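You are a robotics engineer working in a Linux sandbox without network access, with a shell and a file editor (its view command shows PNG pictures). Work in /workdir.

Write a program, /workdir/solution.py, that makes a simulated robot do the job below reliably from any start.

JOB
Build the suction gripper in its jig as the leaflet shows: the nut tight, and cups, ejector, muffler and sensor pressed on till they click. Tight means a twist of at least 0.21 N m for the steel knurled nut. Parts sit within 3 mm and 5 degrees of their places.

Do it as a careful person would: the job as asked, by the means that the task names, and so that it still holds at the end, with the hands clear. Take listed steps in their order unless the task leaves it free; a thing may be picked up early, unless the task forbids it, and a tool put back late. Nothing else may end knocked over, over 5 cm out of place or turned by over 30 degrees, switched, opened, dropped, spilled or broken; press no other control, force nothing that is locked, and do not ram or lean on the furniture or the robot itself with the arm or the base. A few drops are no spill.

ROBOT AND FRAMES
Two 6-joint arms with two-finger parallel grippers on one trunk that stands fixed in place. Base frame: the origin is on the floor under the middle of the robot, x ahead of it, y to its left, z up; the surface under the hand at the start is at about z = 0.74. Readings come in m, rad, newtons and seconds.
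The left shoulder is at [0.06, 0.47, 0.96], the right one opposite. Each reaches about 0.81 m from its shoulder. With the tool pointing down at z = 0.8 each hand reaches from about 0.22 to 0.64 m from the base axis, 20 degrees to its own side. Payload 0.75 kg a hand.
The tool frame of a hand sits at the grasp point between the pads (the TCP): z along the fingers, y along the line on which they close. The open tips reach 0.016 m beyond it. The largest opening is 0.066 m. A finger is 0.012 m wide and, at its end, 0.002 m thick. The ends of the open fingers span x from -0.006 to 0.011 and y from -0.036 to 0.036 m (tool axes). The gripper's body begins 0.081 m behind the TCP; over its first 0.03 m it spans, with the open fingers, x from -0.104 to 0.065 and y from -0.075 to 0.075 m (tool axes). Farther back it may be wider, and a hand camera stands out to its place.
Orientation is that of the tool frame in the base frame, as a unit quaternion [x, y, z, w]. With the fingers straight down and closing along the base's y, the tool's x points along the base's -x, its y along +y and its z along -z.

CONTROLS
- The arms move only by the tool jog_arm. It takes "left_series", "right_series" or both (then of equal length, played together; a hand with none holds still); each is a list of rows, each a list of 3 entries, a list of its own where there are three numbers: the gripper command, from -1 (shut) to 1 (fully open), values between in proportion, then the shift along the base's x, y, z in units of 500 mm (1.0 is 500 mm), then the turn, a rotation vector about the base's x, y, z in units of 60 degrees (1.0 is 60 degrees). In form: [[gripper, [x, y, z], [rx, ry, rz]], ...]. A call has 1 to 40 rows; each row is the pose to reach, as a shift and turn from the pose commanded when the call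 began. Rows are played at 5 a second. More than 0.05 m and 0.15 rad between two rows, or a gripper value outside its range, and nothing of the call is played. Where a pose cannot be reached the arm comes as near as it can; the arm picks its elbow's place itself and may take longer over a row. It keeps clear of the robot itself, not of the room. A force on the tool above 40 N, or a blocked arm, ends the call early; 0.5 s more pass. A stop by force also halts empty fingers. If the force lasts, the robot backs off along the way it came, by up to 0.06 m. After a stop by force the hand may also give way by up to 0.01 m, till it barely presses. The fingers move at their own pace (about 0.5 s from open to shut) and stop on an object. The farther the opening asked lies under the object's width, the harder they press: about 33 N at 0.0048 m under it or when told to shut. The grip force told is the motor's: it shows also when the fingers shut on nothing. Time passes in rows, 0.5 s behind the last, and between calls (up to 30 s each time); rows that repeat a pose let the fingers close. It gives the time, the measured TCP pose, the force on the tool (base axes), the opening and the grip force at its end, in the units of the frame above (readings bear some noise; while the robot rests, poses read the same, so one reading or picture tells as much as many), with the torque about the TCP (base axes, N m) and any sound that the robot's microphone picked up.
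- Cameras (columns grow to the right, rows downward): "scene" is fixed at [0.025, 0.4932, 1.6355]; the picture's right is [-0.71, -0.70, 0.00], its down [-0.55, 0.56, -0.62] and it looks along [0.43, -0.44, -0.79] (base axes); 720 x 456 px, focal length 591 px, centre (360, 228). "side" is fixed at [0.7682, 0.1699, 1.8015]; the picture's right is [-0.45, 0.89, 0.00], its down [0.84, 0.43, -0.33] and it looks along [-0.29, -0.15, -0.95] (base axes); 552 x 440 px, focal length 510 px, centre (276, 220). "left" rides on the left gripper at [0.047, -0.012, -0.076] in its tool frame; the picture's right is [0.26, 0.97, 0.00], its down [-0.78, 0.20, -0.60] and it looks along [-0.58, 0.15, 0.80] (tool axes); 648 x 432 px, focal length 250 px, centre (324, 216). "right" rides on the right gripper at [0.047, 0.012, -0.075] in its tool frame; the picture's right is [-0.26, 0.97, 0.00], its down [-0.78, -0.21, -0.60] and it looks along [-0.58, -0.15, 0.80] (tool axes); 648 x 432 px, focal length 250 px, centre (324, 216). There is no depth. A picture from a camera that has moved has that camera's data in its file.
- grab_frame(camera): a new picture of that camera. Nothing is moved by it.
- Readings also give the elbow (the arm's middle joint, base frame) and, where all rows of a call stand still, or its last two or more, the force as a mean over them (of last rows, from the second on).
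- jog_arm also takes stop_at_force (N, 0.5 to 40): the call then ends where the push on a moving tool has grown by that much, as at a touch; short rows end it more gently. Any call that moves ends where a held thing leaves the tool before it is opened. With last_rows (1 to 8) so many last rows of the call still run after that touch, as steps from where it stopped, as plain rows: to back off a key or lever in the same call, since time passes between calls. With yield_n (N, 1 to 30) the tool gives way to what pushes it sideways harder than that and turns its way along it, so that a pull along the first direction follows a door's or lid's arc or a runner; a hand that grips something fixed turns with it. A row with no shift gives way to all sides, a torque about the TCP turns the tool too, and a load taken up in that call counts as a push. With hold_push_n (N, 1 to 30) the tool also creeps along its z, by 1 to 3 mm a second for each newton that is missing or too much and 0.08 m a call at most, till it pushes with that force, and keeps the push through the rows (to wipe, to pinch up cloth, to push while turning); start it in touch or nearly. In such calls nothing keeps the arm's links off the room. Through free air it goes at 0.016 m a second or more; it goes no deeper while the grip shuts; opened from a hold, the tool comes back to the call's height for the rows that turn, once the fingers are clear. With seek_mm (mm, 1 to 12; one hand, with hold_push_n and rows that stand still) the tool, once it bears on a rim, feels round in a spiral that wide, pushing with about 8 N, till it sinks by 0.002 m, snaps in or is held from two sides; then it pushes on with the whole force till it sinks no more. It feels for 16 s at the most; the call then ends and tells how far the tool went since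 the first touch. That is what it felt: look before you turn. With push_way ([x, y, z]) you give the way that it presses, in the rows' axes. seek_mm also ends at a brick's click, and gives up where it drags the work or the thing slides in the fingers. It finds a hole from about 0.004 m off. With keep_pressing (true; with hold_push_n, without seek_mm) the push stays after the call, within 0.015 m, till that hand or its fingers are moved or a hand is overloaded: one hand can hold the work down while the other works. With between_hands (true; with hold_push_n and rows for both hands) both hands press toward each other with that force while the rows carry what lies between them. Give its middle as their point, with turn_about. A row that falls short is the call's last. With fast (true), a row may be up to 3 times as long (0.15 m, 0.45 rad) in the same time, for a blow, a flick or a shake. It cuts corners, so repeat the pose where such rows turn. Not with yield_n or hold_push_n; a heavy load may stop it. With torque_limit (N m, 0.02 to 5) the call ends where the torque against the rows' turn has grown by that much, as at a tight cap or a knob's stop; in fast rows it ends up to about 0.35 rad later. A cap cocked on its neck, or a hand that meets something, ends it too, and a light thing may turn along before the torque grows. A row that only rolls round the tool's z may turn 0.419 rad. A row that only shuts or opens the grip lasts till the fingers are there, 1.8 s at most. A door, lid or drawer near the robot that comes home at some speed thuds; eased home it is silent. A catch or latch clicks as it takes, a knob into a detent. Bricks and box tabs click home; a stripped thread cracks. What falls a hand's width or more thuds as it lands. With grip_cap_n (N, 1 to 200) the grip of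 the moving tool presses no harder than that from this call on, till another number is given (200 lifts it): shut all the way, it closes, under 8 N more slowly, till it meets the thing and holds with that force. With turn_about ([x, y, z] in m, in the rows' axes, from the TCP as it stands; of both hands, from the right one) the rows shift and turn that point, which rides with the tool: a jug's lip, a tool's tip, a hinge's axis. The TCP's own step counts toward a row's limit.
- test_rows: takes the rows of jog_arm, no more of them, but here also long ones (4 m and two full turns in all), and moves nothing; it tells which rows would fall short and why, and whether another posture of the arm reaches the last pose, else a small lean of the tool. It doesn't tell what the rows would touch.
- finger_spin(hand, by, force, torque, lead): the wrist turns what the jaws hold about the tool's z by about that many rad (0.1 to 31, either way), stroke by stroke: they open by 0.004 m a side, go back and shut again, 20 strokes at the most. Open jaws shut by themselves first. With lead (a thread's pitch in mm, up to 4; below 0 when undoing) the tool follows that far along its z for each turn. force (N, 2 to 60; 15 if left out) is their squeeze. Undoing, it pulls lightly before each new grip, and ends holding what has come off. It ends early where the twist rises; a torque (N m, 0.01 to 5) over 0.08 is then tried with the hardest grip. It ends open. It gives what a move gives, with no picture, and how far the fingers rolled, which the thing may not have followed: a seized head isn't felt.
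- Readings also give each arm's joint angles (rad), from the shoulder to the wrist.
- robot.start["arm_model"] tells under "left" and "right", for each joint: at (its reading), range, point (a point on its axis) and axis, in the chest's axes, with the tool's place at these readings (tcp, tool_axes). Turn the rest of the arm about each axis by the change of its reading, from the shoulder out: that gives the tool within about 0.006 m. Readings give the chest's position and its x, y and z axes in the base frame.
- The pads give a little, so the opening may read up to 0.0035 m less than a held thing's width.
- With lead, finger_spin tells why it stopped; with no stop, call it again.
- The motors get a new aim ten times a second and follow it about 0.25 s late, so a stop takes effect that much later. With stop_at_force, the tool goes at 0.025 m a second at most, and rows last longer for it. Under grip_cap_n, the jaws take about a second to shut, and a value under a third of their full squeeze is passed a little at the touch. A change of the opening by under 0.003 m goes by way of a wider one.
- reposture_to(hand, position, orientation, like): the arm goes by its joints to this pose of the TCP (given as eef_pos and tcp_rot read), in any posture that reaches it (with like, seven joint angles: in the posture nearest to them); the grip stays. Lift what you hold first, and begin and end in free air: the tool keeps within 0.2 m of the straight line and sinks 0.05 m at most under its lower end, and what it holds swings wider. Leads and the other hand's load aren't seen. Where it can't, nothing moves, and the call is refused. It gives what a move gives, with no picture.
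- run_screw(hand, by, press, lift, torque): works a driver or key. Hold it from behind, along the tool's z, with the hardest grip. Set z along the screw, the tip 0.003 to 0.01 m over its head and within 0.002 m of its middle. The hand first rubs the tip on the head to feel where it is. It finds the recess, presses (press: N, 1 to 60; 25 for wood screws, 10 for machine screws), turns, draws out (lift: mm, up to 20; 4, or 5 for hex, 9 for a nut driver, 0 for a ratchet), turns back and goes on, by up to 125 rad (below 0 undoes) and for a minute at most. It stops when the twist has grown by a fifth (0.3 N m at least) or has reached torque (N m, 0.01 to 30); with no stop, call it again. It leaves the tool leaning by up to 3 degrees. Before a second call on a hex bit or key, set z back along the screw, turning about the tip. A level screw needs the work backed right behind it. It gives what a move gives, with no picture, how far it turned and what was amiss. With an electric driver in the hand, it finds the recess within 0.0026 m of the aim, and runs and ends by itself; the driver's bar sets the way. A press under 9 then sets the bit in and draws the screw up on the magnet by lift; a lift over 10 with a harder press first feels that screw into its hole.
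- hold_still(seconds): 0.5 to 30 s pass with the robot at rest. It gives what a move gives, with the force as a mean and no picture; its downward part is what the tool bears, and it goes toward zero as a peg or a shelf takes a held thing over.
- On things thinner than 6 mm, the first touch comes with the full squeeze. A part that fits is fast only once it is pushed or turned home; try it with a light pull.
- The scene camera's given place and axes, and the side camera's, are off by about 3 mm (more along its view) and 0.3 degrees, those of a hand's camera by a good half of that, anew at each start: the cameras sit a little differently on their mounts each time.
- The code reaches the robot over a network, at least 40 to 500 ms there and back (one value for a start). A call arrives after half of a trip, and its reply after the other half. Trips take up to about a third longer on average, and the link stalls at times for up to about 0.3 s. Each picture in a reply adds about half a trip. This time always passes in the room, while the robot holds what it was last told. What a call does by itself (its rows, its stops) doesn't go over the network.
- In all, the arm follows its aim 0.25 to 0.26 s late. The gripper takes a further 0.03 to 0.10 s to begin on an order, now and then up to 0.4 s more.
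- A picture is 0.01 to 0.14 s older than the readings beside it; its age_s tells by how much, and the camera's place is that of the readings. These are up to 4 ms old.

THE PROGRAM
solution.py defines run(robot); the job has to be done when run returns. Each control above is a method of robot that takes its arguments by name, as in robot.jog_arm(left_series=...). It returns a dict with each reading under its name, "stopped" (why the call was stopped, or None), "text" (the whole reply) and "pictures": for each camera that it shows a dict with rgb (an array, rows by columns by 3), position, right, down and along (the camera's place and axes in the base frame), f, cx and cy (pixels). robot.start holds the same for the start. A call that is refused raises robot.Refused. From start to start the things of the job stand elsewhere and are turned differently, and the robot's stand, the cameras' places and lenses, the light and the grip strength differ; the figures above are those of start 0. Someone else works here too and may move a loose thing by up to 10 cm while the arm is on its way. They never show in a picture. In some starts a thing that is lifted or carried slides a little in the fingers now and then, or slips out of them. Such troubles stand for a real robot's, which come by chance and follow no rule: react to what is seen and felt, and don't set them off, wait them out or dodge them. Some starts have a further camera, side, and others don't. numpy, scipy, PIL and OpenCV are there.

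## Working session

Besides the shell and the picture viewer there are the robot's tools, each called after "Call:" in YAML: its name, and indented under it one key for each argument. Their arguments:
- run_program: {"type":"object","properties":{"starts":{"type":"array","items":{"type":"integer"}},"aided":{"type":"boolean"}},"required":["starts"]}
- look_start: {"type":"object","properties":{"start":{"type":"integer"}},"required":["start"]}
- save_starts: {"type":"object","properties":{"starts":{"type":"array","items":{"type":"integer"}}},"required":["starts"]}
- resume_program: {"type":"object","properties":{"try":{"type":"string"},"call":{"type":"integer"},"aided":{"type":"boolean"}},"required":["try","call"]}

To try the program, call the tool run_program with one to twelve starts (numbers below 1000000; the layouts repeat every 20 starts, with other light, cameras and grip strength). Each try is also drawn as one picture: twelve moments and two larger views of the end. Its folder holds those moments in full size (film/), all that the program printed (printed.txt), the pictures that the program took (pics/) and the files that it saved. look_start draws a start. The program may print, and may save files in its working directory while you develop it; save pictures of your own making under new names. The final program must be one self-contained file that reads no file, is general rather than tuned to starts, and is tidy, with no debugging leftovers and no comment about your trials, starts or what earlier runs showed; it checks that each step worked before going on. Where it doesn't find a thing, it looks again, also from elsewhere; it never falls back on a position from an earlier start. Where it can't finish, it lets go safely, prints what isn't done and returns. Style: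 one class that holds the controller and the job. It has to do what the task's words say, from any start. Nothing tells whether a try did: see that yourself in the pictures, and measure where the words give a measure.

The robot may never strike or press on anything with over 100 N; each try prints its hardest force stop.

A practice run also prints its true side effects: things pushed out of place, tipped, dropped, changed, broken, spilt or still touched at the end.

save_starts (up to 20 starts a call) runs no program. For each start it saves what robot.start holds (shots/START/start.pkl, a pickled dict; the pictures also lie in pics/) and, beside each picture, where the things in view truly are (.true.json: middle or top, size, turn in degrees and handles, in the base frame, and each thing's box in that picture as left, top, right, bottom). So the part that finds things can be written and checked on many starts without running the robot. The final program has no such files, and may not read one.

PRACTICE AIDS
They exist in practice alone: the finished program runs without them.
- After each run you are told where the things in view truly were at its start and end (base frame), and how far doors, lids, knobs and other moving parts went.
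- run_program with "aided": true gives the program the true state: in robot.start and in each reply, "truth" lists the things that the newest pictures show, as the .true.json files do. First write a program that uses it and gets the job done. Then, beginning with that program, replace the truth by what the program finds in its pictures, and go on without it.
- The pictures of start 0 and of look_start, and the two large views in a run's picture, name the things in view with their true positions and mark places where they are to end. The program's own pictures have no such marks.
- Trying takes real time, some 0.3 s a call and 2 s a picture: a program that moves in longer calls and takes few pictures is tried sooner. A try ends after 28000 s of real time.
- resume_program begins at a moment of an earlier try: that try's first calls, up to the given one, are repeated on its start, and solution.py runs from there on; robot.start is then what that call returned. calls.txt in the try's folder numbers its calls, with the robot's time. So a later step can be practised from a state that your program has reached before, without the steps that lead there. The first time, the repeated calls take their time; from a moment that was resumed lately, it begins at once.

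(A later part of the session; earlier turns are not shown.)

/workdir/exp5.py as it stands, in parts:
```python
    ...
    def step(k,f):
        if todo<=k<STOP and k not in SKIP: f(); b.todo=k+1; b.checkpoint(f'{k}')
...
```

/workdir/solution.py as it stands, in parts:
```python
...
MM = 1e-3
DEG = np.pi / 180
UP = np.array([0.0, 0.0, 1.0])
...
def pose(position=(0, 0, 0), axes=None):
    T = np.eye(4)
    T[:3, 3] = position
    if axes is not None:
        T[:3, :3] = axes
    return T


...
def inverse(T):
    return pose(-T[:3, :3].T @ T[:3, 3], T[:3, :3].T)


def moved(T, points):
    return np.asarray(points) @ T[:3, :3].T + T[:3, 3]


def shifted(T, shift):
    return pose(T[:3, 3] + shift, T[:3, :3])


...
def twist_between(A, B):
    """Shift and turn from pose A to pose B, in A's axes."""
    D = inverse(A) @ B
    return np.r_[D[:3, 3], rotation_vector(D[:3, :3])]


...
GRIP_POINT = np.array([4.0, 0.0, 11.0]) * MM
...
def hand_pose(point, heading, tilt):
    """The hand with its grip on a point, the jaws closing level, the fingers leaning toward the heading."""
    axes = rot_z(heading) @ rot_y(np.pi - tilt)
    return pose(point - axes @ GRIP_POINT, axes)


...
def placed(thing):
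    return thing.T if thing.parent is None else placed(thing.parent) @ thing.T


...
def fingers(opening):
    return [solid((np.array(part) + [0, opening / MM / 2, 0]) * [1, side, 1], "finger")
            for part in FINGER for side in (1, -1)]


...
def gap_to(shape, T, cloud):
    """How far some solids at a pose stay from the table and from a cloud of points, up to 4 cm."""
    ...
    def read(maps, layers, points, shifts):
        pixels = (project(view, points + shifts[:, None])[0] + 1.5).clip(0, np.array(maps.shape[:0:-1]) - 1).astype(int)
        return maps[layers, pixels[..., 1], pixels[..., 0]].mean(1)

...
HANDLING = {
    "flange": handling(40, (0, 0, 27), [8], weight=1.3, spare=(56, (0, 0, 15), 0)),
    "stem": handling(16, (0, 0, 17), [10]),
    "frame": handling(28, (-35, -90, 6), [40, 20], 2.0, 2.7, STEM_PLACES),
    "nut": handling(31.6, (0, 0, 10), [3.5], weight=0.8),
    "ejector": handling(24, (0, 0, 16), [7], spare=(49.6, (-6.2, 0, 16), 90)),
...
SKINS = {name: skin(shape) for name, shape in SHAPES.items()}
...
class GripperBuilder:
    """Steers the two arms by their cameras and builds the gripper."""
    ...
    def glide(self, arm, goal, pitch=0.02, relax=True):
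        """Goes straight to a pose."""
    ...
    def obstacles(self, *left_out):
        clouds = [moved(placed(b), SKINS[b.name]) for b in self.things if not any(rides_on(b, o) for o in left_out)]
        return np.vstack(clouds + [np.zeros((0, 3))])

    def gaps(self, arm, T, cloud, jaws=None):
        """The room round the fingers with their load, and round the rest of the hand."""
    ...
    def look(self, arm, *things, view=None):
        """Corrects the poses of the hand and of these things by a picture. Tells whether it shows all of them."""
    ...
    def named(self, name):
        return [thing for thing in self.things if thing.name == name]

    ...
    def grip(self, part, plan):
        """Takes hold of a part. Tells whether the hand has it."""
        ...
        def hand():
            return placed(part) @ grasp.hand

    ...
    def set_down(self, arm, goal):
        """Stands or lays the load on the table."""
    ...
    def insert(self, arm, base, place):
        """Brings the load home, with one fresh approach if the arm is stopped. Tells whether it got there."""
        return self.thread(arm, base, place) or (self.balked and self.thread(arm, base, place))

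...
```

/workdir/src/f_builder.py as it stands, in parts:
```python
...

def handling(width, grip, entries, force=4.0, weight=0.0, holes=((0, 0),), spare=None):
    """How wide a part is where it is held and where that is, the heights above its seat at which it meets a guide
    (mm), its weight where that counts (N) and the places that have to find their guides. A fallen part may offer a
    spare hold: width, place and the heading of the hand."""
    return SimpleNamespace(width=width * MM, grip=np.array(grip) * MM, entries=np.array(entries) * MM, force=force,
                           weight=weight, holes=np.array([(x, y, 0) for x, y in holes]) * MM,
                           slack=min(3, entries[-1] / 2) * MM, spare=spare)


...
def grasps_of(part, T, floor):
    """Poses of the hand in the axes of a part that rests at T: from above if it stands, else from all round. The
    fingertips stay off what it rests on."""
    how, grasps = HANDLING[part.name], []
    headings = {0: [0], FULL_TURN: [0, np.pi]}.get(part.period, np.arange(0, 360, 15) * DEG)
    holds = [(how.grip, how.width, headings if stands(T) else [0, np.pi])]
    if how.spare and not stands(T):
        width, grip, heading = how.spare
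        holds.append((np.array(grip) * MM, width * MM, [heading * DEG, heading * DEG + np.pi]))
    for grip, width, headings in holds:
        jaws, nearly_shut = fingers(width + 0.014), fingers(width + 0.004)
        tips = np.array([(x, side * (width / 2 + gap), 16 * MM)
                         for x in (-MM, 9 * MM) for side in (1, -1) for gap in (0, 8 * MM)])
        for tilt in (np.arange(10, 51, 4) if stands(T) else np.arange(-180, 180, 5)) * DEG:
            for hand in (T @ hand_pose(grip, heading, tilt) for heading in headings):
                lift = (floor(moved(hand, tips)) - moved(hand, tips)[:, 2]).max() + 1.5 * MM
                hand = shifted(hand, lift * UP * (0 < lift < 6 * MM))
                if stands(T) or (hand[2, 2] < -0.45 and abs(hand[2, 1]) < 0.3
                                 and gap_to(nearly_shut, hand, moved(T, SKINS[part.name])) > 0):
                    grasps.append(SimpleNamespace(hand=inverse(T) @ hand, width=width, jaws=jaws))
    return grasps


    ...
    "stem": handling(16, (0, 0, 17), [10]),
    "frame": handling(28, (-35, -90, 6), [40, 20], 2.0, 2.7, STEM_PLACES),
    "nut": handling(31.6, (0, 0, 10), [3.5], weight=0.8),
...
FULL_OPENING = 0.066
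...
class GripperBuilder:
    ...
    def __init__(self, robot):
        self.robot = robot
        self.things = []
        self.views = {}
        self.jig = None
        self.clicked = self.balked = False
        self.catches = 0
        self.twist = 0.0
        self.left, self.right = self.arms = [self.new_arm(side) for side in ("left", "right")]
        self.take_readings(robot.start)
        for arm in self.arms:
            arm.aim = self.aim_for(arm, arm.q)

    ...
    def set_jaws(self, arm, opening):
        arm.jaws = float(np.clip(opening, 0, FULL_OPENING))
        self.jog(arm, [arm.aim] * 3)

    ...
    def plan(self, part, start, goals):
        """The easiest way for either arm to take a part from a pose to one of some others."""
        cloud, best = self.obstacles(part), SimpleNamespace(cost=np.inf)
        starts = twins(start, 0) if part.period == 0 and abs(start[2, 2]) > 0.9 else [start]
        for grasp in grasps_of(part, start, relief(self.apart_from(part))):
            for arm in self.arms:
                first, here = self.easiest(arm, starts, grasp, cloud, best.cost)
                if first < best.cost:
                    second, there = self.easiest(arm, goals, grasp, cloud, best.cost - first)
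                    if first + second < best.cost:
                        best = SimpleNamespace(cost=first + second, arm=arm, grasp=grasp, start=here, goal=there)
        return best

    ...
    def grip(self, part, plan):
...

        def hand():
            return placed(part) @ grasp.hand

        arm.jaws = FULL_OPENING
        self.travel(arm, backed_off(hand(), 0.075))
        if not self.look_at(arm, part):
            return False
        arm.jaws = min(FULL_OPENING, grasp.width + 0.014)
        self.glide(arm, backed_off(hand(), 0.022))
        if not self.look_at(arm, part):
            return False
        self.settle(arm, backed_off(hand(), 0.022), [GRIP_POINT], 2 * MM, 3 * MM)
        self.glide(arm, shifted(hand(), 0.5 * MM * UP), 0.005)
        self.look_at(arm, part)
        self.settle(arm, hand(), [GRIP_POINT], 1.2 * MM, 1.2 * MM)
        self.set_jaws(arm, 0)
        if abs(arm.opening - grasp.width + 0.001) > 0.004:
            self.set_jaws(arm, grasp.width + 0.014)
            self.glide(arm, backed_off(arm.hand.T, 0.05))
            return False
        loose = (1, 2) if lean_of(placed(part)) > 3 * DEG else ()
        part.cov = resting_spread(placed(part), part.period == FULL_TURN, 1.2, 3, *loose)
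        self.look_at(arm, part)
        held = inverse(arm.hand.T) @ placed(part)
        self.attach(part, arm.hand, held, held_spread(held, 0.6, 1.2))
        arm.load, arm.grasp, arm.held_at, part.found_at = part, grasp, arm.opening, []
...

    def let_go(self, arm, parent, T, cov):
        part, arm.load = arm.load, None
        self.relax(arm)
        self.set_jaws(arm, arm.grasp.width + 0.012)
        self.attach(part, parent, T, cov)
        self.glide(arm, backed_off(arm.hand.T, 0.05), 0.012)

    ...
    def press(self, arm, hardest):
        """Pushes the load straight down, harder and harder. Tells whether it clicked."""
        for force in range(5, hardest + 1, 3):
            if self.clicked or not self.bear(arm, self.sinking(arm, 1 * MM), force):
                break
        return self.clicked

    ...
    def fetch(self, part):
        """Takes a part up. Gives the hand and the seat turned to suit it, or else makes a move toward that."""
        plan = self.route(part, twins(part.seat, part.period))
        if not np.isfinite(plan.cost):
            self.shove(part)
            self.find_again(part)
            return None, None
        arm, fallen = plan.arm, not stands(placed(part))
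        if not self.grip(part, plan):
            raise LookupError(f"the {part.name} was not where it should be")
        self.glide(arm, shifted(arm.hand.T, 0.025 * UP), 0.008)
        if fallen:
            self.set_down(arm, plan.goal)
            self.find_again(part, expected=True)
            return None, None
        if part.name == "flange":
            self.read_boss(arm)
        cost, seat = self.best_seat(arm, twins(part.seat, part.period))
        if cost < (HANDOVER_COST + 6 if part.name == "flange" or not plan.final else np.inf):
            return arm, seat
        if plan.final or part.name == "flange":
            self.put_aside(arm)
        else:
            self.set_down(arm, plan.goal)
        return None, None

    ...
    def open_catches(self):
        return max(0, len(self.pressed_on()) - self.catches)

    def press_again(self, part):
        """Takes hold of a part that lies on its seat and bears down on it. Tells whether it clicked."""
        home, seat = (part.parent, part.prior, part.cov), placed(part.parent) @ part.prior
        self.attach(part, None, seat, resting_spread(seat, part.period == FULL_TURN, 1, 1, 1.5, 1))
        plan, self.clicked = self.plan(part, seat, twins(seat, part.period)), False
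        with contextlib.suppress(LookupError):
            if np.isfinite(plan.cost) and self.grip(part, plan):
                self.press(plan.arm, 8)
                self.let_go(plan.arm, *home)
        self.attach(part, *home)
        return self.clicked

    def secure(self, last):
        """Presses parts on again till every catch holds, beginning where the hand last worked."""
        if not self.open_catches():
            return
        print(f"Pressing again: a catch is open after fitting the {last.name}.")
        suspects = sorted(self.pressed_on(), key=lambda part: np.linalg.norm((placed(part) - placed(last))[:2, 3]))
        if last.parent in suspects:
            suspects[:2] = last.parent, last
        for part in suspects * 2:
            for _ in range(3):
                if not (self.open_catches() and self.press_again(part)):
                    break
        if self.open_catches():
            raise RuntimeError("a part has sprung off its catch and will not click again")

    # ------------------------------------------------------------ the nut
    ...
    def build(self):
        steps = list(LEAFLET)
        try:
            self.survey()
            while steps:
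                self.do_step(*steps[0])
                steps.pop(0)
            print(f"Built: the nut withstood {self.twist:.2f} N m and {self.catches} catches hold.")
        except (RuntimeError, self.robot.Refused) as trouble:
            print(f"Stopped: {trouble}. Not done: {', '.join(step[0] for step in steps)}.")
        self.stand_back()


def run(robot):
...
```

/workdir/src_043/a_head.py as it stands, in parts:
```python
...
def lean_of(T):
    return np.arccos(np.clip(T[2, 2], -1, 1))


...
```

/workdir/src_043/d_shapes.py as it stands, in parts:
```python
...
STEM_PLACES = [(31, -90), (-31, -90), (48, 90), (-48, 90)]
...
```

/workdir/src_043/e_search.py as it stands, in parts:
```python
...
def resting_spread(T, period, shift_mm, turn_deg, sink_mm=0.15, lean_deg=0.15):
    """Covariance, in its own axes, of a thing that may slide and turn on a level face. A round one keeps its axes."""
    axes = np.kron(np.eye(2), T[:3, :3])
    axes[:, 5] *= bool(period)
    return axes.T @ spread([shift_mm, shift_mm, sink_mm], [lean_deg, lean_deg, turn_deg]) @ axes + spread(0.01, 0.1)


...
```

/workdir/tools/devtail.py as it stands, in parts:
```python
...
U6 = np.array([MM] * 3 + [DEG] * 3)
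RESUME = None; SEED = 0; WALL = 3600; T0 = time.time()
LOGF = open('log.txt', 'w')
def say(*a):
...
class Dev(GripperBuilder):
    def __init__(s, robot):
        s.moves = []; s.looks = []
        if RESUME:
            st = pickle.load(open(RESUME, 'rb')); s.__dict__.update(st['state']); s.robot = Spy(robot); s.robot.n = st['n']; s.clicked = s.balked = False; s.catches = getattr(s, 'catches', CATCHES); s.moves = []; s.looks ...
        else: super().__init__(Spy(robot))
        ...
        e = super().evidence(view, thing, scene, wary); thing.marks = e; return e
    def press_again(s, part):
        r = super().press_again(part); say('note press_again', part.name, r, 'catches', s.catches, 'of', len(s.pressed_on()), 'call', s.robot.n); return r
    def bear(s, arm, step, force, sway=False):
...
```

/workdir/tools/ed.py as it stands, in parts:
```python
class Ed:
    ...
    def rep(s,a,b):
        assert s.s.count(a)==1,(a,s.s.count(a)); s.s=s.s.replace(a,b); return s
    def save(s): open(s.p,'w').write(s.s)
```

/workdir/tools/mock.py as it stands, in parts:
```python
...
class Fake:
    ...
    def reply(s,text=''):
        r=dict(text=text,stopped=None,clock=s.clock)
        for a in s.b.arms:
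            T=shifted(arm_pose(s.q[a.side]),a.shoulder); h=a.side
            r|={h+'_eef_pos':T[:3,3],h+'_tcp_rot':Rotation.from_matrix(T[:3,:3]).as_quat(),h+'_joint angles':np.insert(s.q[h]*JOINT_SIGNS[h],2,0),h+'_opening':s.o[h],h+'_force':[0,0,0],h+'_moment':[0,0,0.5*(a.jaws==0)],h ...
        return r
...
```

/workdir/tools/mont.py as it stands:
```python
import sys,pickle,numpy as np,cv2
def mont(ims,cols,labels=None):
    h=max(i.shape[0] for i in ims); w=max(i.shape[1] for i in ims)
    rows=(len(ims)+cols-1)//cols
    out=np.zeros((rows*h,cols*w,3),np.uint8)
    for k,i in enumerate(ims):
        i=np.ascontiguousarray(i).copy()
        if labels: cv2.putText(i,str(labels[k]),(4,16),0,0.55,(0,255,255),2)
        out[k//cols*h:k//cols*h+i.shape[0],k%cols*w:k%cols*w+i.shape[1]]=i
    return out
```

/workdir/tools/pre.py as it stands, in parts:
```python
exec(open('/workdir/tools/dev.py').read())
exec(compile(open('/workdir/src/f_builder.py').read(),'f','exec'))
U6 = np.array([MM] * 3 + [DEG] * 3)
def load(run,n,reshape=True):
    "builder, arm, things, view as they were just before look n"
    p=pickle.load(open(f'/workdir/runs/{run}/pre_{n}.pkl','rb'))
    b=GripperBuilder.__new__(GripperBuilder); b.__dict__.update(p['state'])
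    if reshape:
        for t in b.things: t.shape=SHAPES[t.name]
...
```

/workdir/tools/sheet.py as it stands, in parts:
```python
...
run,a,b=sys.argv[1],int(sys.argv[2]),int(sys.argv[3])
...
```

```bash
cd /workdir; sed -n 84,171p src/d_shapes.py; grep -n -A8 'def hand_pose\|def held_spread\|^GRIP_POINT' src/*.py | head -50; python3 tools/sheet.py 043_start224 1000 1300 1 0.4 7; cp v/sheet.jpg v/s224.jpg; grep -n grab_frame runs/043_start224/calls.txt | awk '{print NR": call "$1" "$2}' | tail -60 | paste - - - - - -
```

```text
}
BOSS = [block((-14.6, 14.6), (-14.6, 14.6), (0, 8), "alloy")]


# ---------------------------------------------------------------- the hand, in mm in the tool's axes

FINGER = ([(-1.1, 0, 16), (8.5, 0, 16.2), (-1.1, 2.5, 15.7), (8.6, 2.5, 15.7), (-14, 3.4, -20), (16, 17.5, -20),
           (-29, 8, -63), (27, 8, -65), (-29, 20, -59), (25, 28, -54)],
          [(28.3, 8.5, -49), (28, 26, -47.6), (32.2, 8, -54), (28, 28, -54), (31.4, 8.3, -65), (28, 26, -60),
           (25, 8.4, -73), (13, 26, -72), (-22, 9, -76), (-22, 30, -76), (20.5, 7.6, -43), (18, 26, -46)])
FINGER_LINES = np.array([[(8.58, 2.52, 15.73), (15.92, 17.48, -20)], [(-1.07, -0.15, 15.94), (-13.98, 3.4, -20)],
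                         [(8.36, -0.02, 16.19), (-1.07, -0.15, 15.94)]])


def fingers(opening):
    return [solid((np.array(part) + [0, opening / MM / 2, 0]) * [1, side, 1], "finger")
            for part in FINGER for side in (1, -1)]


def hand_body(side):
    """The rail, the wrist and the two camera mounts."""
    rail = [(x * w, y * reach, z) for w, reach in ((36, 25), (24, 75)) for x in (1, -1) for y in (1, -1)
            for z in (-79, -111)]
    eye = [(x, y * (1 if side == "right" else -1), z) for y in (0, 26)
           for x, z in ((65.5, -81), (51, -70.5), (36, -85), (55, -96))]
    return [solid(rail, "finger"), solid(eye, "finger"), block((-104, -30), (-24, 24), (-135, -82), "finger"),
            block((-38, 38), (-38, 38), (-225, -111), "finger")]


def finger_edges(view, hand, opening):
    """Samples of the fingertips' straight edges, with their normals pointing off the finger."""
    sides = np.repeat([1, -1], 54)[:, None] * [0, 1, 0] + [1, 0, 1]
    shares = [(np.arange(count) + 0.7) / (count + 0.4) for count in (24, 24, 6)]
    points = np.vstack([a + (b - a) * share[:, None] for (a, b), share in zip(FINGER_LINES, shares)] * 2)
    steps = np.vstack([np.tile(b - a, (len(share), 1)) for (a, b), share in zip(FINGER_LINES, shares)] * 2)
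    edges = SimpleNamespace(bodies=[hand], points=(points * MM + [0, opening / 2, 0]) * sides,
                            steps=steps * sides * MM / 24, owner=np.zeros(108, int), weight=np.ones(108),
                            filter=np.tile(unit(np.array([0.3, 1, 1])), (108, 1)), signed=np.ones(108, bool),
                            outer=np.ones(108, bool))
    _, pixels, normals, _ = edge_pixels(view, edges)
    cores = project(view, moved(placed(hand), np.array([3 * MM, opening / 2 + 5 * MM, -8 * MM]) * sides))[0]
    edges.steps *= np.sign(np.sum((pixels - cores) * normals, axis=1))[:, None]
    return edges


def skin(shape):
    """Points all over the edges and tops of some solids."""
    points = []
    for part in shape:
        low, high = part.corners.min(0), part.corners.max(0)
        spans = [np.linspace(a, b, int((b - a) / (10 * MM)) + 2) for a, b in zip(low[:2], high[:2])]
        top = np.stack(np.meshgrid(*spans, [high[2]]), -1).reshape(-1, 3)
        points += [part.corners, top[depth_in(part, top) > -1e-5]]
    return np.vstack(points)


def depth_in(part, points):
    return -(points @ part.planes[:, :3].T + part.planes[:, 3]).max(1)


def gap_to(shape, T, cloud):
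    """How far some solids at a pose stay from the table and from a cloud of points, up to 4 cm."""
    local, gap = moved(inverse(T), cloud), 0.04
    for part in shape:
        near = local[np.sum((local - part.middle) ** 2, axis=1) < (part.radius + gap) ** 2]
        gap = min(gap, moved(T, part.corners)[:, 2].min() - TABLE, -depth_in(part, near).max(initial=-1))
    return gap


def relief(bodies):
    """A function that gives the height of the highest thing, or of the table, at some points."""
    heights = np.full((800, 500), TABLE, np.float32)

    def cells(points):
        return ((points[..., :2] + [0, 0.8]) / (2 * MM)).round().clip(0, [499, 799]).astype(np.int32)

    solids = [moved(placed(b), part.corners) for b in bodies for part in b.shape]
    for corners in sorted(solids, key=lambda corners: corners[:, 2].max()):
        cv2.fillConvexPoly(heights, cv2.convexHull(cells(corners)), corners[:, 2].max())
    return lambda points: heights[cells(points)[..., 1], cells(points)[..., 0]]


def resting_height(shape, axes, places, floor):
    """How high the foot of some solids, turned to these axes, lies when they rest on a floor at each of some places."""
    corners = np.vstack([part.corners for part in shape] + [np.zeros(3)]) @ axes.T
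    low = corners[corners[:, 2] < corners[:, 2].min() + 12 * MM]
    low = low[np.argsort(low[:, 2])][::len(low) // 50 + 1]
    return (floor(np.asarray(places)[..., None, :] + low) - low[:, 2]).max(-1)
src/b_arm.py:10:GRIP_POINT = np.array([4.0, 0.0, 11.0]) * MM
src/b_arm.py-11-
src/b_arm.py-12-
src/b_arm.py-13-def read_pose(reply, side):
src/b_arm.py-14-    return pose(reply[f"{side}_eef_pos"], Rotation.from_quat(reply[f"{side}_tcp_rot"]).as_matrix())
src/b_arm.py-15-
src/b_arm.py-16-
src/b_arm.py-17-def told_pose(picture):
src/b_arm.py-18-    """A camera's pose as it goes by the readings."""
--
src/b_arm.py:69:def hand_pose(point, heading, tilt):
src/b_arm.py-70-    """The hand with its grip on a point, the jaws closing level, the fingers leaning toward the heading."""
src/b_arm.py-71-    axes = rot_z(heading) @ rot_y(np.pi - tilt)
src/b_arm.py-72-    return pose(point - axes @ GRIP_POINT, axes)
src/b_arm.py-73-
src/b_arm.py-74-
src/b_arm.py-75-def camera_mount(side):
src/b_arm.py-76-    mirror = 1 if side == "left" else -1
src/b_arm.py-77-    axes = rot_z(-mirror * 14.87 * DEG) @ rot_y(-36.63 * DEG) @ rot_z(np.pi / 2)
--
src/e_search.py:160:def held_spread(T, shift_mm, turn_deg):
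src/e_search.py-161-    """Covariance, in its own axes, of a thing in the hand that may slide between the pads and pivot on them."""
src/e_search.py-162-    grip = inverse(T) @ pose(GRIP_POINT)
src/e_search.py-163-    axes = np.kron(np.eye(2), grip[:3, :3])
src/e_search.py-164-    axes[:3, 3:] = np.cross(grip[:3, 3], grip[:3, :3].T).T
src/e_search.py-165-    return axes @ spread([shift_mm, 0.4, shift_mm], [0.7, turn_deg, 0.7]) @ axes.T
src/e_search.py-166-
src/e_search.py-167-
src/e_search.py-168-def boss_merits(view, flange, others, yaws):
28
230: call 823:823 2073.8	231: call 829:829 2086.6	232: call 832:832 2099.1	233: call 834:834 2103.0	234: call 837:837 2109.7	235: call 839:839 2112.7
236: call 843:843 2121.5	237: call 845:845 2126.7	238: call 850:850 2138.5	239: call 854:854 2145.8	240: call 857:857 2155.6	241: call 859:859 2159.7
242: call 861:861 2163.8	243: call 863:863 2166.9	244: call 866:866 2176.1	245: call 868:868 2180.9	246: call 873:873 2192.8	247: call 880:880 2208.9
248: call 886:886 2223.6	249: call 890:890 2230.9	250: call 892:892 2235.5	251: call 894:894 2239.2	252: call 896:896 2243.7	253: call 902:902 2256.1
254: call 909:909 2271.2	255: call 911:911 2275.1	256: call 914:914 2281.9	257: call 917:917 2287.2	258: call 924:924 2303.6	259: call 926:926 2307.4
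260: call 928:928 2311.6	261: call 933:933 2322.0	262: call 942:942 2345.5	263: call 944:944 2349.4	264: call 947:947 2356.1	265: call 952:952 2366.2
266: call 959:959 2381.0	267: call 961:961 2384.9	268: call 964:964 2391.7	269: call 969:969 2401.7	270: call 977:977 2423.6	271: call 979:979 2427.4
272: call 981:981 2431.7	273: call 983:983 2434.7	274: call 990:990 2450.1	275: call 992:992 2454.0	276: call 994:994 2458.4	277: call 996:996 2461.8
278: call 1003:1003 2478.1	279: call 1005:1005 2482.6	280: call 1007:1007 2487.2	281: call 1011:1011 2495.2	282: call 1020:1020 2519.2	283: call 1022:1022 2523.4
284: call 1025:1025 2530.5	285: call 1030:1030 2540.8	286: call 1037:1037 2555.8	287: call 1039:1039 2560.2	288: call 1042:1042 2567.2	289: call 1046:1046 2575.1
```

View /workdir/v/s224.jpg

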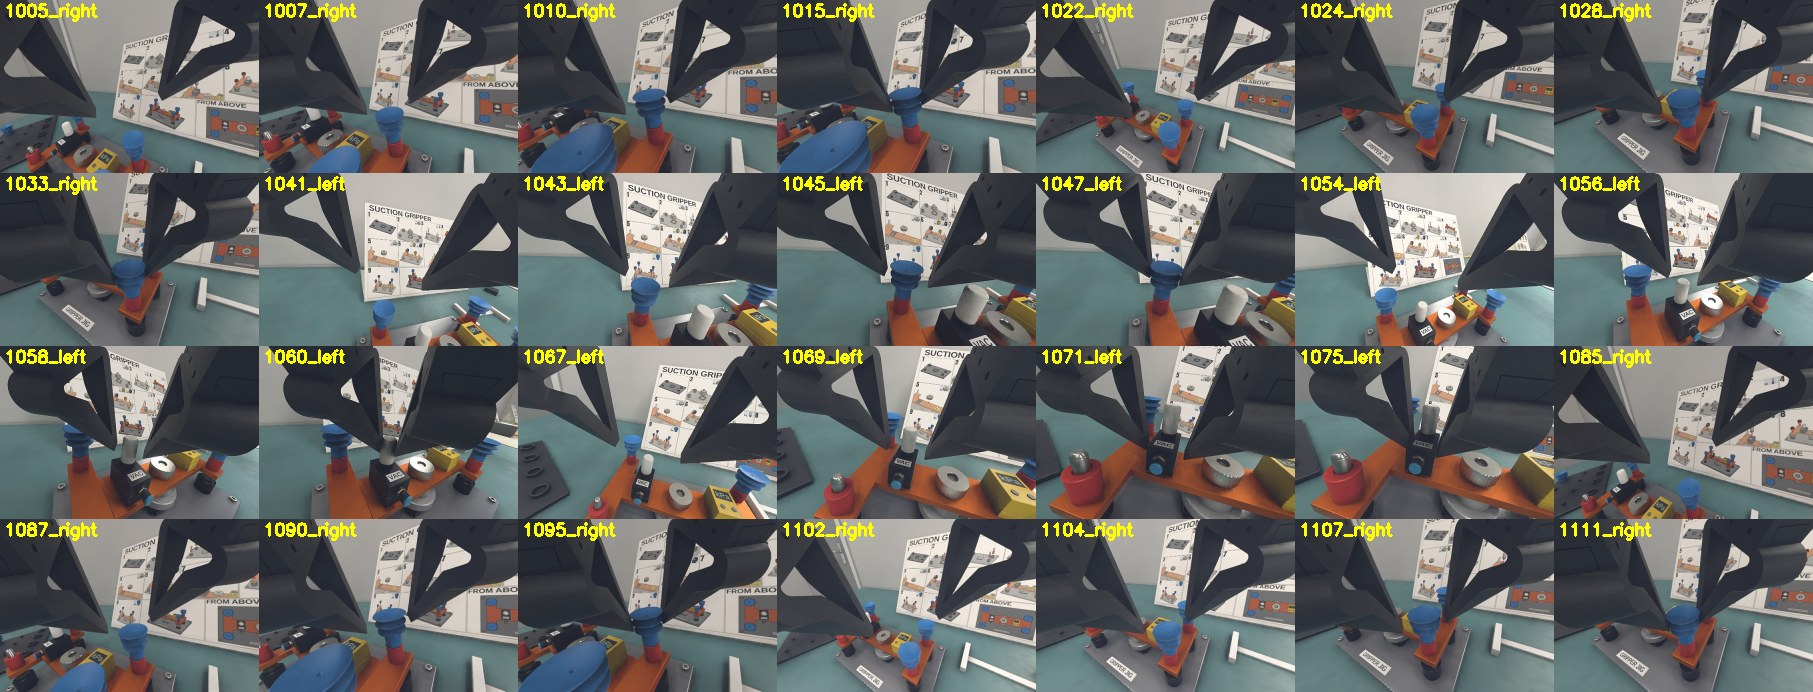

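```bash
cd /workdir; ls runs/042_start133/cp_* runs/042_start130/cp_*; grep checkpoint runs/042_start133/log.txt | tail -2;  grep checkpoint runs/042_start130/log.txt | tail -2; cat tools/build.py | head -30
cat > exp16.py <<'EOF'
def job(b):
    frame=b.named('frame')[0]; seat=placed(b.jig)@pose(np.array([0,0,44])*MM); frame.seat=seat
    def tilt():
        return [(t['tilt'], t['foot_top_z']) for t in b.robot.truth if 'frame' in t['name']]
    for g in VARIANTS:
        HANDLING['frame'].grip=np.array(g)*MM
        plan=b.plan(frame,placed(frame),[seat])
        if not np.isfinite(plan.cost): print(g,'no plan'); continue
        arm=plan.arm; home=placed(frame)
        if not b.grip(frame,plan): print(g,'no grip'); continue
        at=(moved(inverse(frame.T),GRIP_POINT)*1e3).round(1); out=[]; T0=frame.T; op=arm.opening
        def note():
            b.look(arm,frame); out.append(((twist_between(T0,frame.T)/U6)[3:5].round(1).tolist(),tilt()[0][0]))
        b.glide(arm,shifted(arm.hand.T,0.03*UP),0.008); note()
        for pitch in (0.02,0.04):
            b.glide(arm,shifted(arm.hand.T,0.08*UP),pitch); b.glide(arm,shifted(arm.hand.T,-0.08*UP),pitch); note()
            if out[-1][1]>8: break
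        print(g,'at',at,'open',round(op*1e3,1),'F',b.reply['right_grasp_force'],out,flush=True)
        b.set_down(arm,home)
VARIANTS=[(-34,-90,1),(-35,-90,-2),(-32,-90,3),(-32,-90,6),(-35,-90,6),(-35,-90,8)]
EOF
python3 tools/build.py exp16.py "RESUME='/workdir/runs/042_start133/cp_219.pkl'" "KEEP=False"; tail -3 solution.py
```

```text
runs/042_start130/cp_127.pkl
runs/042_start130/cp_156.pkl
runs/042_start130/cp_183.pkl
runs/042_start130/cp_211.pkl
runs/042_start130/cp_239.pkl
runs/042_start130/cp_38.pkl
runs/042_start130/cp_73.pkl
runs/042_start133/cp_125.pkl
runs/042_start133/cp_158.pkl
runs/042_start133/cp_187.pkl
runs/042_start133/cp_219.pkl
runs/042_start133/cp_247.pkl
runs/042_start133/cp_38.pkl
runs/042_start133/cp_69.pkl
=== checkpoint 5 219 clock 506.5 cpu 155 wall 691
=== checkpoint 6 247 clock 562.2 cpu 162 wall 763
=== checkpoint 5 211 clock 536.0 cpu 154 wall 719
=== checkpoint 6 239 clock 597.2 cpu 161 wall 796
import sys,glob
src=''.join(open(f).read() for f in sorted(glob.glob('/workdir/src/[a-z]_*.py')))
if len(sys.argv)>1:
    src+='\n\n'+open('/workdir/tools/devtail.py').read()+'\n'+open(sys.argv[1]).read()
    for a in sys.argv[2:]: src+='\n'+a+'\n'
compile(src,'solution.py','exec'); open('/workdir/solution.py','w').write(src); print(len(src.splitlines()),'lines')
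2235 lines
RESUME='/workdir/runs/042_start133/cp_219.pkl'

KEEP=False
```

Call:
resume_program:
  try: "042_start133"
  call: 219
  aided: true

```text
start 133: the program ran to its end; ended at 700 s after 114 calls; force stops 0; side effects: none; picture: runs/045_start133/film.png
truly, at the start (base frame, m): round tool flange middle [0.352, -0.017, 0.767], turned -84.0 degrees; orange gripper frame middle [0.632, -0.178, 0.761], turned -77.0 degrees; steel cup stem middle [0.572, 0.434, 0.779], turned -60.0 degrees; red spring sleeve middle [0.52, 0.404, 0.758], turned -60.0 degrees; steel cup stem middle [0.599, 0.386, 0.779], turned -60.0 degrees; red spring sleeve middle [0.547, 0.356, 0.758], turned -60.0 degrees; steel cup stem middle [0.627, 0.339, 0.779], turned -60.0 degrees; red spring sleeve middle [0.575, 0.309, 0.758], turned -60.0 degrees; steel cup stem middle [0.654, 0.291, 0.779], turned -60.0 degrees; red spring sleeve middle [0.602, 0.261, 0.758], turned -60.0 degrees; blue suction cup middle [0.468, 0.374, 0.764], turned -60.0 degrees; blue suction cup middle [0.495, 0.326, 0.764], turned -60.0 degrees; blue suction cup middle [0.523, 0.279, 0.764], turned -60.0 degrees; blue suction cup middle [0.55, 0.231, 0.764], turned -60.0 degrees; steel knurled nut middle [0.51, -0.206, 0.747], turned -92.0 degrees; black vacuum ejector middle [0.36, -0.192, 0.752], turned -99.0 degrees
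truly, at the end (base frame, m): round tool flange middle [0.535, 0.03, 0.777], turned -91.0 degrees; orange gripper frame middle [0.636, -0.179, 0.761], turned -78.0 degrees; steel cup stem middle [0.487, 0.12, 0.793], turned -105.0 degrees; red spring sleeve middle [0.519, 0.404, 0.758], turned -60.0 degrees; steel cup stem middle [0.583, 0.12, 0.793], turned -89.0 degrees; red spring sleeve middle [0.547, 0.356, 0.758], turned -60.0 degrees; steel cup stem middle [0.504, -0.06, 0.793], turned -120.0 degrees; red spring sleeve middle [0.574, 0.309, 0.758], turned -60.0 degrees; steel cup stem middle [0.566, -0.06, 0.793], turned -134.0 degrees; red spring sleeve middle [0.602, 0.261, 0.758], turned -60.0 degrees; blue suction cup middle [0.467, 0.374, 0.764], turned -60.0 degrees; blue suction cup middle [0.495, 0.326, 0.764], turned -60.0 degrees; blue suction cup middle [0.522, 0.279, 0.764], turned -60.0 degrees; blue suction cup middle [0.55, 0.231, 0.764], turned -60.0 degrees; steel knurled nut middle [0.51, -0.206, 0.747], turned -92.0 degrees; black vacuum ejector middle [0.36, -0.192, 0.752], turned -99.0 degrees
(-34, -90, 1) no plan
(-35, -90, -2) no plan
(-32, -90, 3) at [-33.5 -89.8   2.4] open 27.7 F 20.0 [([-0.4, 0.6], 1), ([-0.6, 0.9], 1), ([-0.7, 1.0], 1)]
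(-32, -90, 6) at [-32.7 -89.8   6.7] open 27.7 F 20.3 [([-0.7, 1.1], 1), ([-0.9, 1.4], 2), ([-0.9, 1.6], 2)]
(-35, -90, 6) at [-36.  -89.8   5.6] open 27.7 F 19.4 [([-2.4, 5.6], 6), ([-2.4, 5.7], 6), ([-2.4, 5.8], 6)]
(-35, -90, 8) at [-35.7 -89.9   6.6] open 27.6 F 20.1 [([-1.2, 1.9], 2), ([-1.5, 2.5], 2), ([-1.6, 2.8], 2)]
calls 333
```

```bash
cd /workdir; cat > /tmp/t1.py <<'EOF'
import sys; sys.path.insert(0,'tools')
src=open('solution.py').read().split('def job(b)')[0].replace("open('log.txt', 'w')","open('/dev/null','w')")
exec(src)
st=pickle.load(open('runs/042_start133/cp_219.pkl','rb')); b=GripperBuilder.__new__(GripperBuilder); b.__dict__.update(st['state'])
frame=b.named('frame')[0]; seat=placed(b.jig)@pose(np.array([0,0,44])*MM); cloud=b.obstacles(frame)
for gz in (6,3,1,-1,-3):
  for room in (14,10,8):
    H=hand_pose(np.array([-31,-90,gz])*MM,0,22*DEG); J=fingers(0.028+room*MM)
    print(gz,room,[np.round(np.array(b.gaps(b.right,T@H,cloud,J))*1e3,1) for T in (placed(frame),seat)], round(gap_to(J,H,SKINS['frame'])*1e3,1))
EOF
python3 /tmp/t1.py; python3 tools/sheet.py 043_start224 905 1003 1 0.5 6; cp v/sheet.jpg v/s224.jpg
```

```text
6 14 [array([ 1.5, 40. ]), array([ 9.8, 40. ])] -740.5
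6 10 [array([ 3., 40.]), array([10., 40.])] -740.5
6 8 [array([ 3.9, 40. ]), array([ 9.8, 40. ])] -740.5
3 14 [array([ 0.1, 38.8]), array([ 7.9, 40. ])] -743.5
3 10 [array([ 1.9, 38.8]), array([ 7.3, 40. ])] -743.5
3 8 [array([ 2.8, 38.8]), array([ 7.4, 40. ])] -743.5
1 14 [array([-0.7, 37. ]), array([ 7.5, 40. ])] -745.5
1 10 [array([ 1.2, 37. ]), array([ 6.1, 40. ])] -745.5
1 8 [array([ 2.1, 37. ]), array([ 5.6, 40. ])] -745.5
-1 14 [array([-1.4, 35.1]), array([ 7.7, 40. ])] -747.5
-1 10 [array([ 0.5, 35.1]), array([ 5.7, 40. ])] -747.5
-1 8 [array([ 1.4, 35.1]), array([ 5.1, 40. ])] -747.5
-3 14 [array([-2.1, 33.3]), array([ 7.9, 40. ])] -749.5
-3 10 [array([-0.2, 33.3]), array([ 5.9, 40. ])] -749.5
-3 8 [array([ 0.7, 33.3]), array([ 4.9, 40. ])] -749.5
25
```

View /workdir/v/s224.jpg

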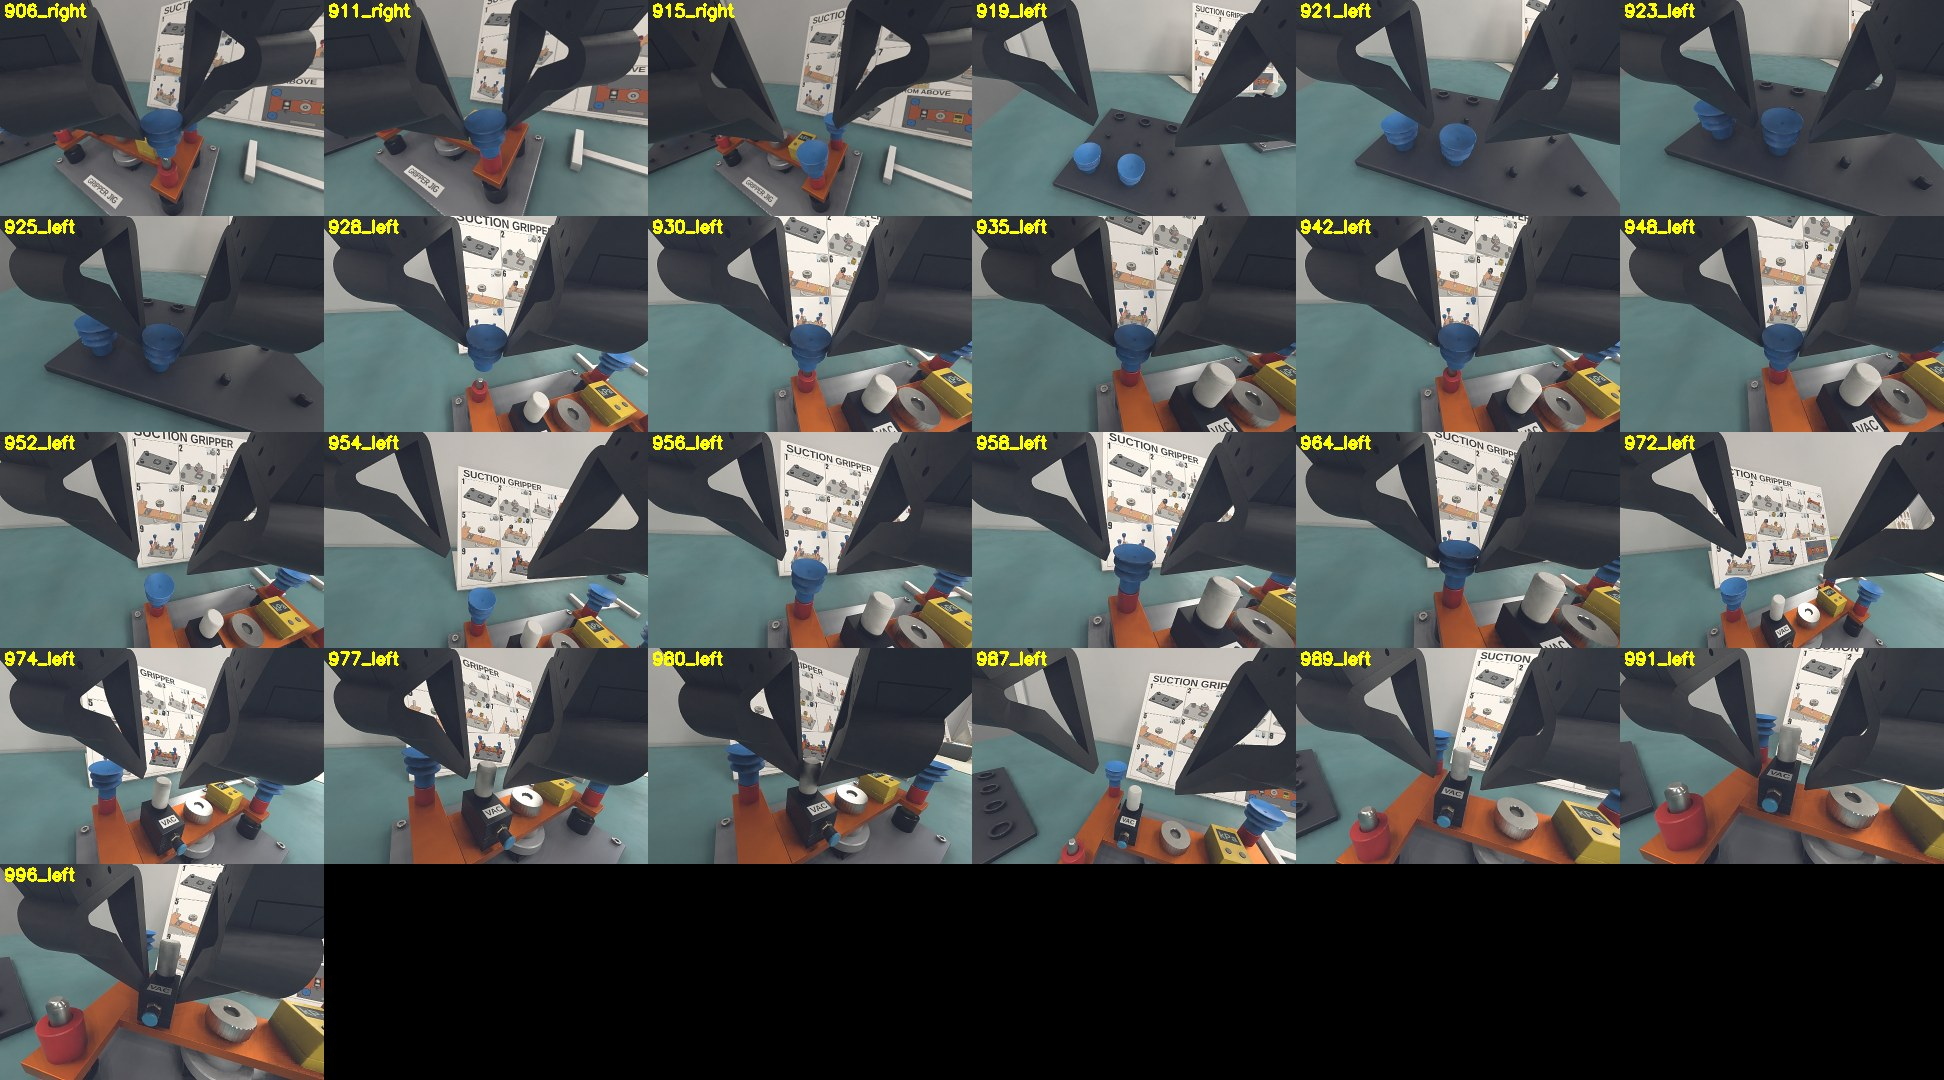

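```bash
cd /workdir; grep -H "note press_again" runs/03[6-9]*/log.txt runs/04*/log.txt 2>/dev/null | cut -c1-110; echo; grep -H -B1 -A2 "pop" runs/038*/log.txt runs/032*/log.txt runs/031*/log.txt | grep -i "pop\|bear" | cut -c1-200 | head -60; python3 - <<'EOF'
import cv2
im=cv2.imread('/workdir/runs/043_start224/film.png'); cv2.imwrite('/workdir/v/f.png',cv2.resize(im[600:,:640],None,fx=2,fy=2,interpolation=cv2.INTER_CUBIC))
EOF
grep -h "bear cup.*CLICK" runs/038*/log.txt | awk '{print $4, $5}' | sed 's/\[.*//' | sort | uniq -c
```

```text
grep: runs/038*/log.txt: No such file or directory
grep: runs/032*/log.txt: No such file or directory
grep: runs/031*/log.txt: No such file or directory
grep: runs/038*/log.txt: No such file or directory
```

View /workdir/v/f.png

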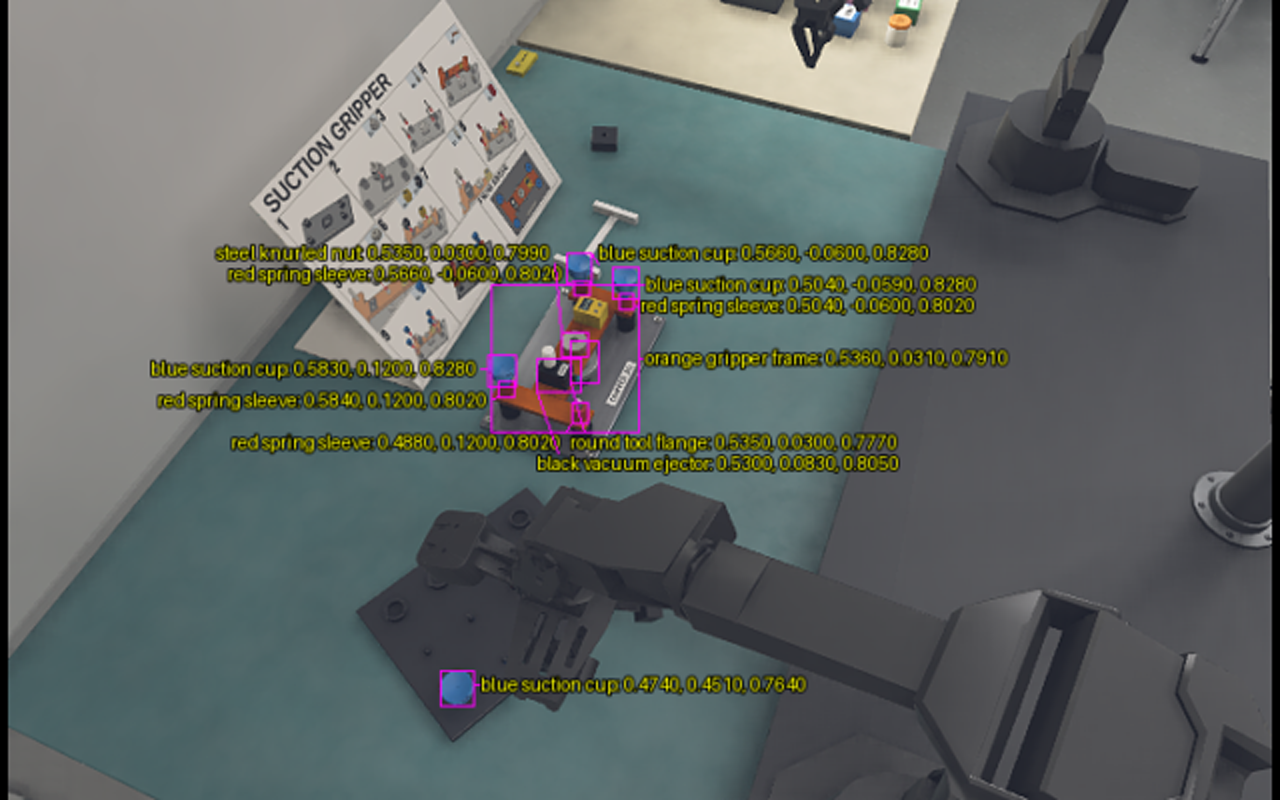

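```bash
cd /workdir; cat tools/ed.py; grep -h "bear cup.*CLICK" runs/029*/log.txt | awk '{print $4, $5}' | sed 's/\[.*//' | sort | uniq -c; grep -l "grab_frame.*heard" runs/*/log.txt
cat > /tmp/e1.py <<'EOF'
import sys; sys.path.insert(0,'tools')
from ed import Ed
e=Ed('f_builder.py')
e.rep('''holes=((0, 0),), spare=None):
    """How wide a part is where it is held and where that is, the heights above its seat at which it meets a guide
    (mm), its weight where that counts (N) and the places that have to find their guides. A fallen part may offer a
    spare hold: width, place and the heading of the hand."""''','''holes=((0, 0),), spare=None, room=14):
    """How wide a part is where it is held and where that is, the heights above its seat at which it meets a guide
    (mm), its weight where that counts (N), the places that have to find their guides and how much wider the jaws open.
    A fallen part may offer a spare hold: width, place and the heading of the hand."""''')
e.rep("slack=min(3, entries[-1] / 2) * MM, spare=spare)","slack=min(3, entries[-1] / 2) * MM, spare=spare, room=room * MM)")
e.rep("fingers(width + 0.014), fingers(width + 0.004)","fingers(width + how.room), fingers(width + 0.004)")
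e.rep("width=width, jaws=jaws))","width=width, clear=width + how.room, jaws=jaws))")
e.rep('''"frame": handling(28, (-35, -90, 6), [40, 20], 2.0, 2.7, STEM_PLACES),''','''"frame": handling(28, (-31, -90, 2.5), [40, 20], 2.0, 2.7, STEM_PLACES, room=11),''')
e.rep("min(FULL_OPENING, grasp.width + 0.014)","min(FULL_OPENING, grasp.clear)")
e.rep("self.set_jaws(arm, grasp.width + 0.014)","self.set_jaws(arm, grasp.clear)")
e.rep("self.set_jaws(arm, arm.grasp.width + 0.012)","self.set_jaws(arm, arm.grasp.clear - 2 * MM)")
e.rep('''        cloud, best = self.obstacles(part), SimpleNamespace(cost=np.inf)
''','''        support = self.named("stand") if part.name == "frame" else []
        cloud, best = self.obstacles(part, *support), SimpleNamespace(cost=np.inf)
''')
e.rep('''        self.catches = 0
''','''        self.catches = self.doubtful_catches = self.sags = 0
''')
e.rep('''    def let_go(self, arm, parent, T, cov):''','''    def lift(self, arm):
        """Lifts the load a little. The frame weighs on one side of the pads: if it sags, it is put back, which this
        tells by False."""
        part, below, held = arm.load, arm.hand.T, arm.load.T
        self.glide(arm, shifted(below, 0.025 * UP), 0.008)
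        if part.name != "frame" or self.sags > 3:
            return True
        if self.look(arm, part) and lean_of(inverse(held) @ part.T) < (3 + self.sags) * DEG:
            return True
        self.sags += 1
        self.glide(arm, below, 0.005)
        self.let_go(arm, None, below @ held, resting_spread(below @ held, 1, 3, 3))
        return False

    def let_go(self, arm, parent, T, cov):''')
e.rep('''        self.glide(arm, shifted(arm.hand.T, 0.025 * UP), 0.008)
        if fallen:''','''        if not self.lift(arm):
            return None, None
        if fallen:''')
e.rep('''    def press_again(self, part):''','''    def press_again(self, part, hardest):''')
e.rep("self.press(plan.arm, 8)","self.press(plan.arm, hardest)")
e.rep('''        """Presses parts on again till every catch holds, beginning where the hand last worked."""''','''        """Presses parts on again till every catch holds, beginning where the hand last worked. If none of them clicks,
        a snap may have gone unheard: that is noted, and the work goes on."""''')
e.rep('''        for part in suspects * 2:
            for _ in range(3):
                if not (self.open_catches() and self.press_again(part)):
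                    break
        if self.open_catches():
            raise RuntimeError("a part has sprung off its catch and will not click again")
''','''        for harder, part in itertools.product((False, True), suspects):
            for _ in range(3):
                if not (self.open_catches() and self.press_again(part, 14 if harder and part.name == "cup" else 8)):
                    break
        self.doubtful_catches += self.open_catches()
        self.catches += self.open_catches()
''')
e.rep('''            print(f"Built: the nut withstood {self.twist:.2f} N m and {self.catches} catches hold.")
''','''            print(f"Built: the nut withstood {self.twist:.2f} N m, {self.catches - self.doubtful_catches} catches hold.")
''')
e.rep('''Not done: {', '.join(step[0] for step in steps)}.")
''','''Not done: {', '.join(step[0] for step in steps)}.")
        if self.doubtful_catches:
            print(f"Not sure of {self.doubtful_catches} of the catches: no part clicked when it was pressed again.")
''')
e.save()
EOF
python3 /tmp/e1.py; sed -i 's/def press_again(s, part):/def press_again(s, part, *a):/; s/super().press_again(part)/super().press_again(part, *a)/; s/s.clicked = s.balked = False; s.catches/s.clicked = s.balked = False; s.sags = s.doubtful_catches = 0; s.catches/' tools/devtail.py
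cat > exp16.py <<'EOF'
def job(b):
    frame=b.named('frame')[0]; seat=placed(b.jig)@pose(np.array([0,0,44])*MM); frame.seat=seat
    def tilt():
        return [(t['tilt'], t['foot_top_z']) for t in b.robot.truth if 'frame' in t['name']]
    for g in VARIANTS:
        HANDLING['frame'].grip=np.array(g)*MM; b.sags=0
        plan=b.plan(frame,placed(frame),[seat])
        if not np.isfinite(plan.cost): print(g,'no plan'); continue
        arm=plan.arm; home=placed(frame)
        if not b.grip(frame,plan): print(g,'no grip'); continue
        at=(moved(inverse(frame.T),GRIP_POINT)*1e3).round(1); out=[]; T0=frame.T; op=arm.opening
        def note(look=True):
            if look: b.look(arm,frame)
            out.append(((twist_between(T0,frame.T)/U6)[3:5].round(1).tolist(),tilt()[0][0]))
        if not b.lift(arm): print(g,'at',at,'put back',tilt(),b.last,flush=True); continue
        note(False)
        b.glide(arm,shifted(arm.hand.T,0.08*UP),0.04); b.glide(arm,shifted(arm.hand.T,-0.08*UP),0.04); note()
        print(g,'at',at,'open',round(op*1e3,1),out,flush=True)
        b.set_down(arm,home)
VARIANTS=[(-31,-90,2.5),(-31,-90,2.5),(-31,-90,0),(-35,-90,2.5),(-38,-90,2.5),(-38,-90,0),(-39,-90,6),(-31,-90,2.5)]
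EOF
python3 tools/build.py exp16.py "RESUME='/workdir/runs/042_start133/cp_219.pkl'" "KEEP=False"
```

```text
class Ed:
    def __init__(s,p): s.p='/workdir/src/'+p; s.s=open(s.p).read()
    def rep(s,a,b):
        assert s.s.count(a)==1,(a,s.s.count(a)); s.s=s.s.replace(a,b); return s
    def save(s): open(s.p,'w').write(s.s)
      5 0 
     18 4.0 
      2 5.0 sway
2254 lines
```

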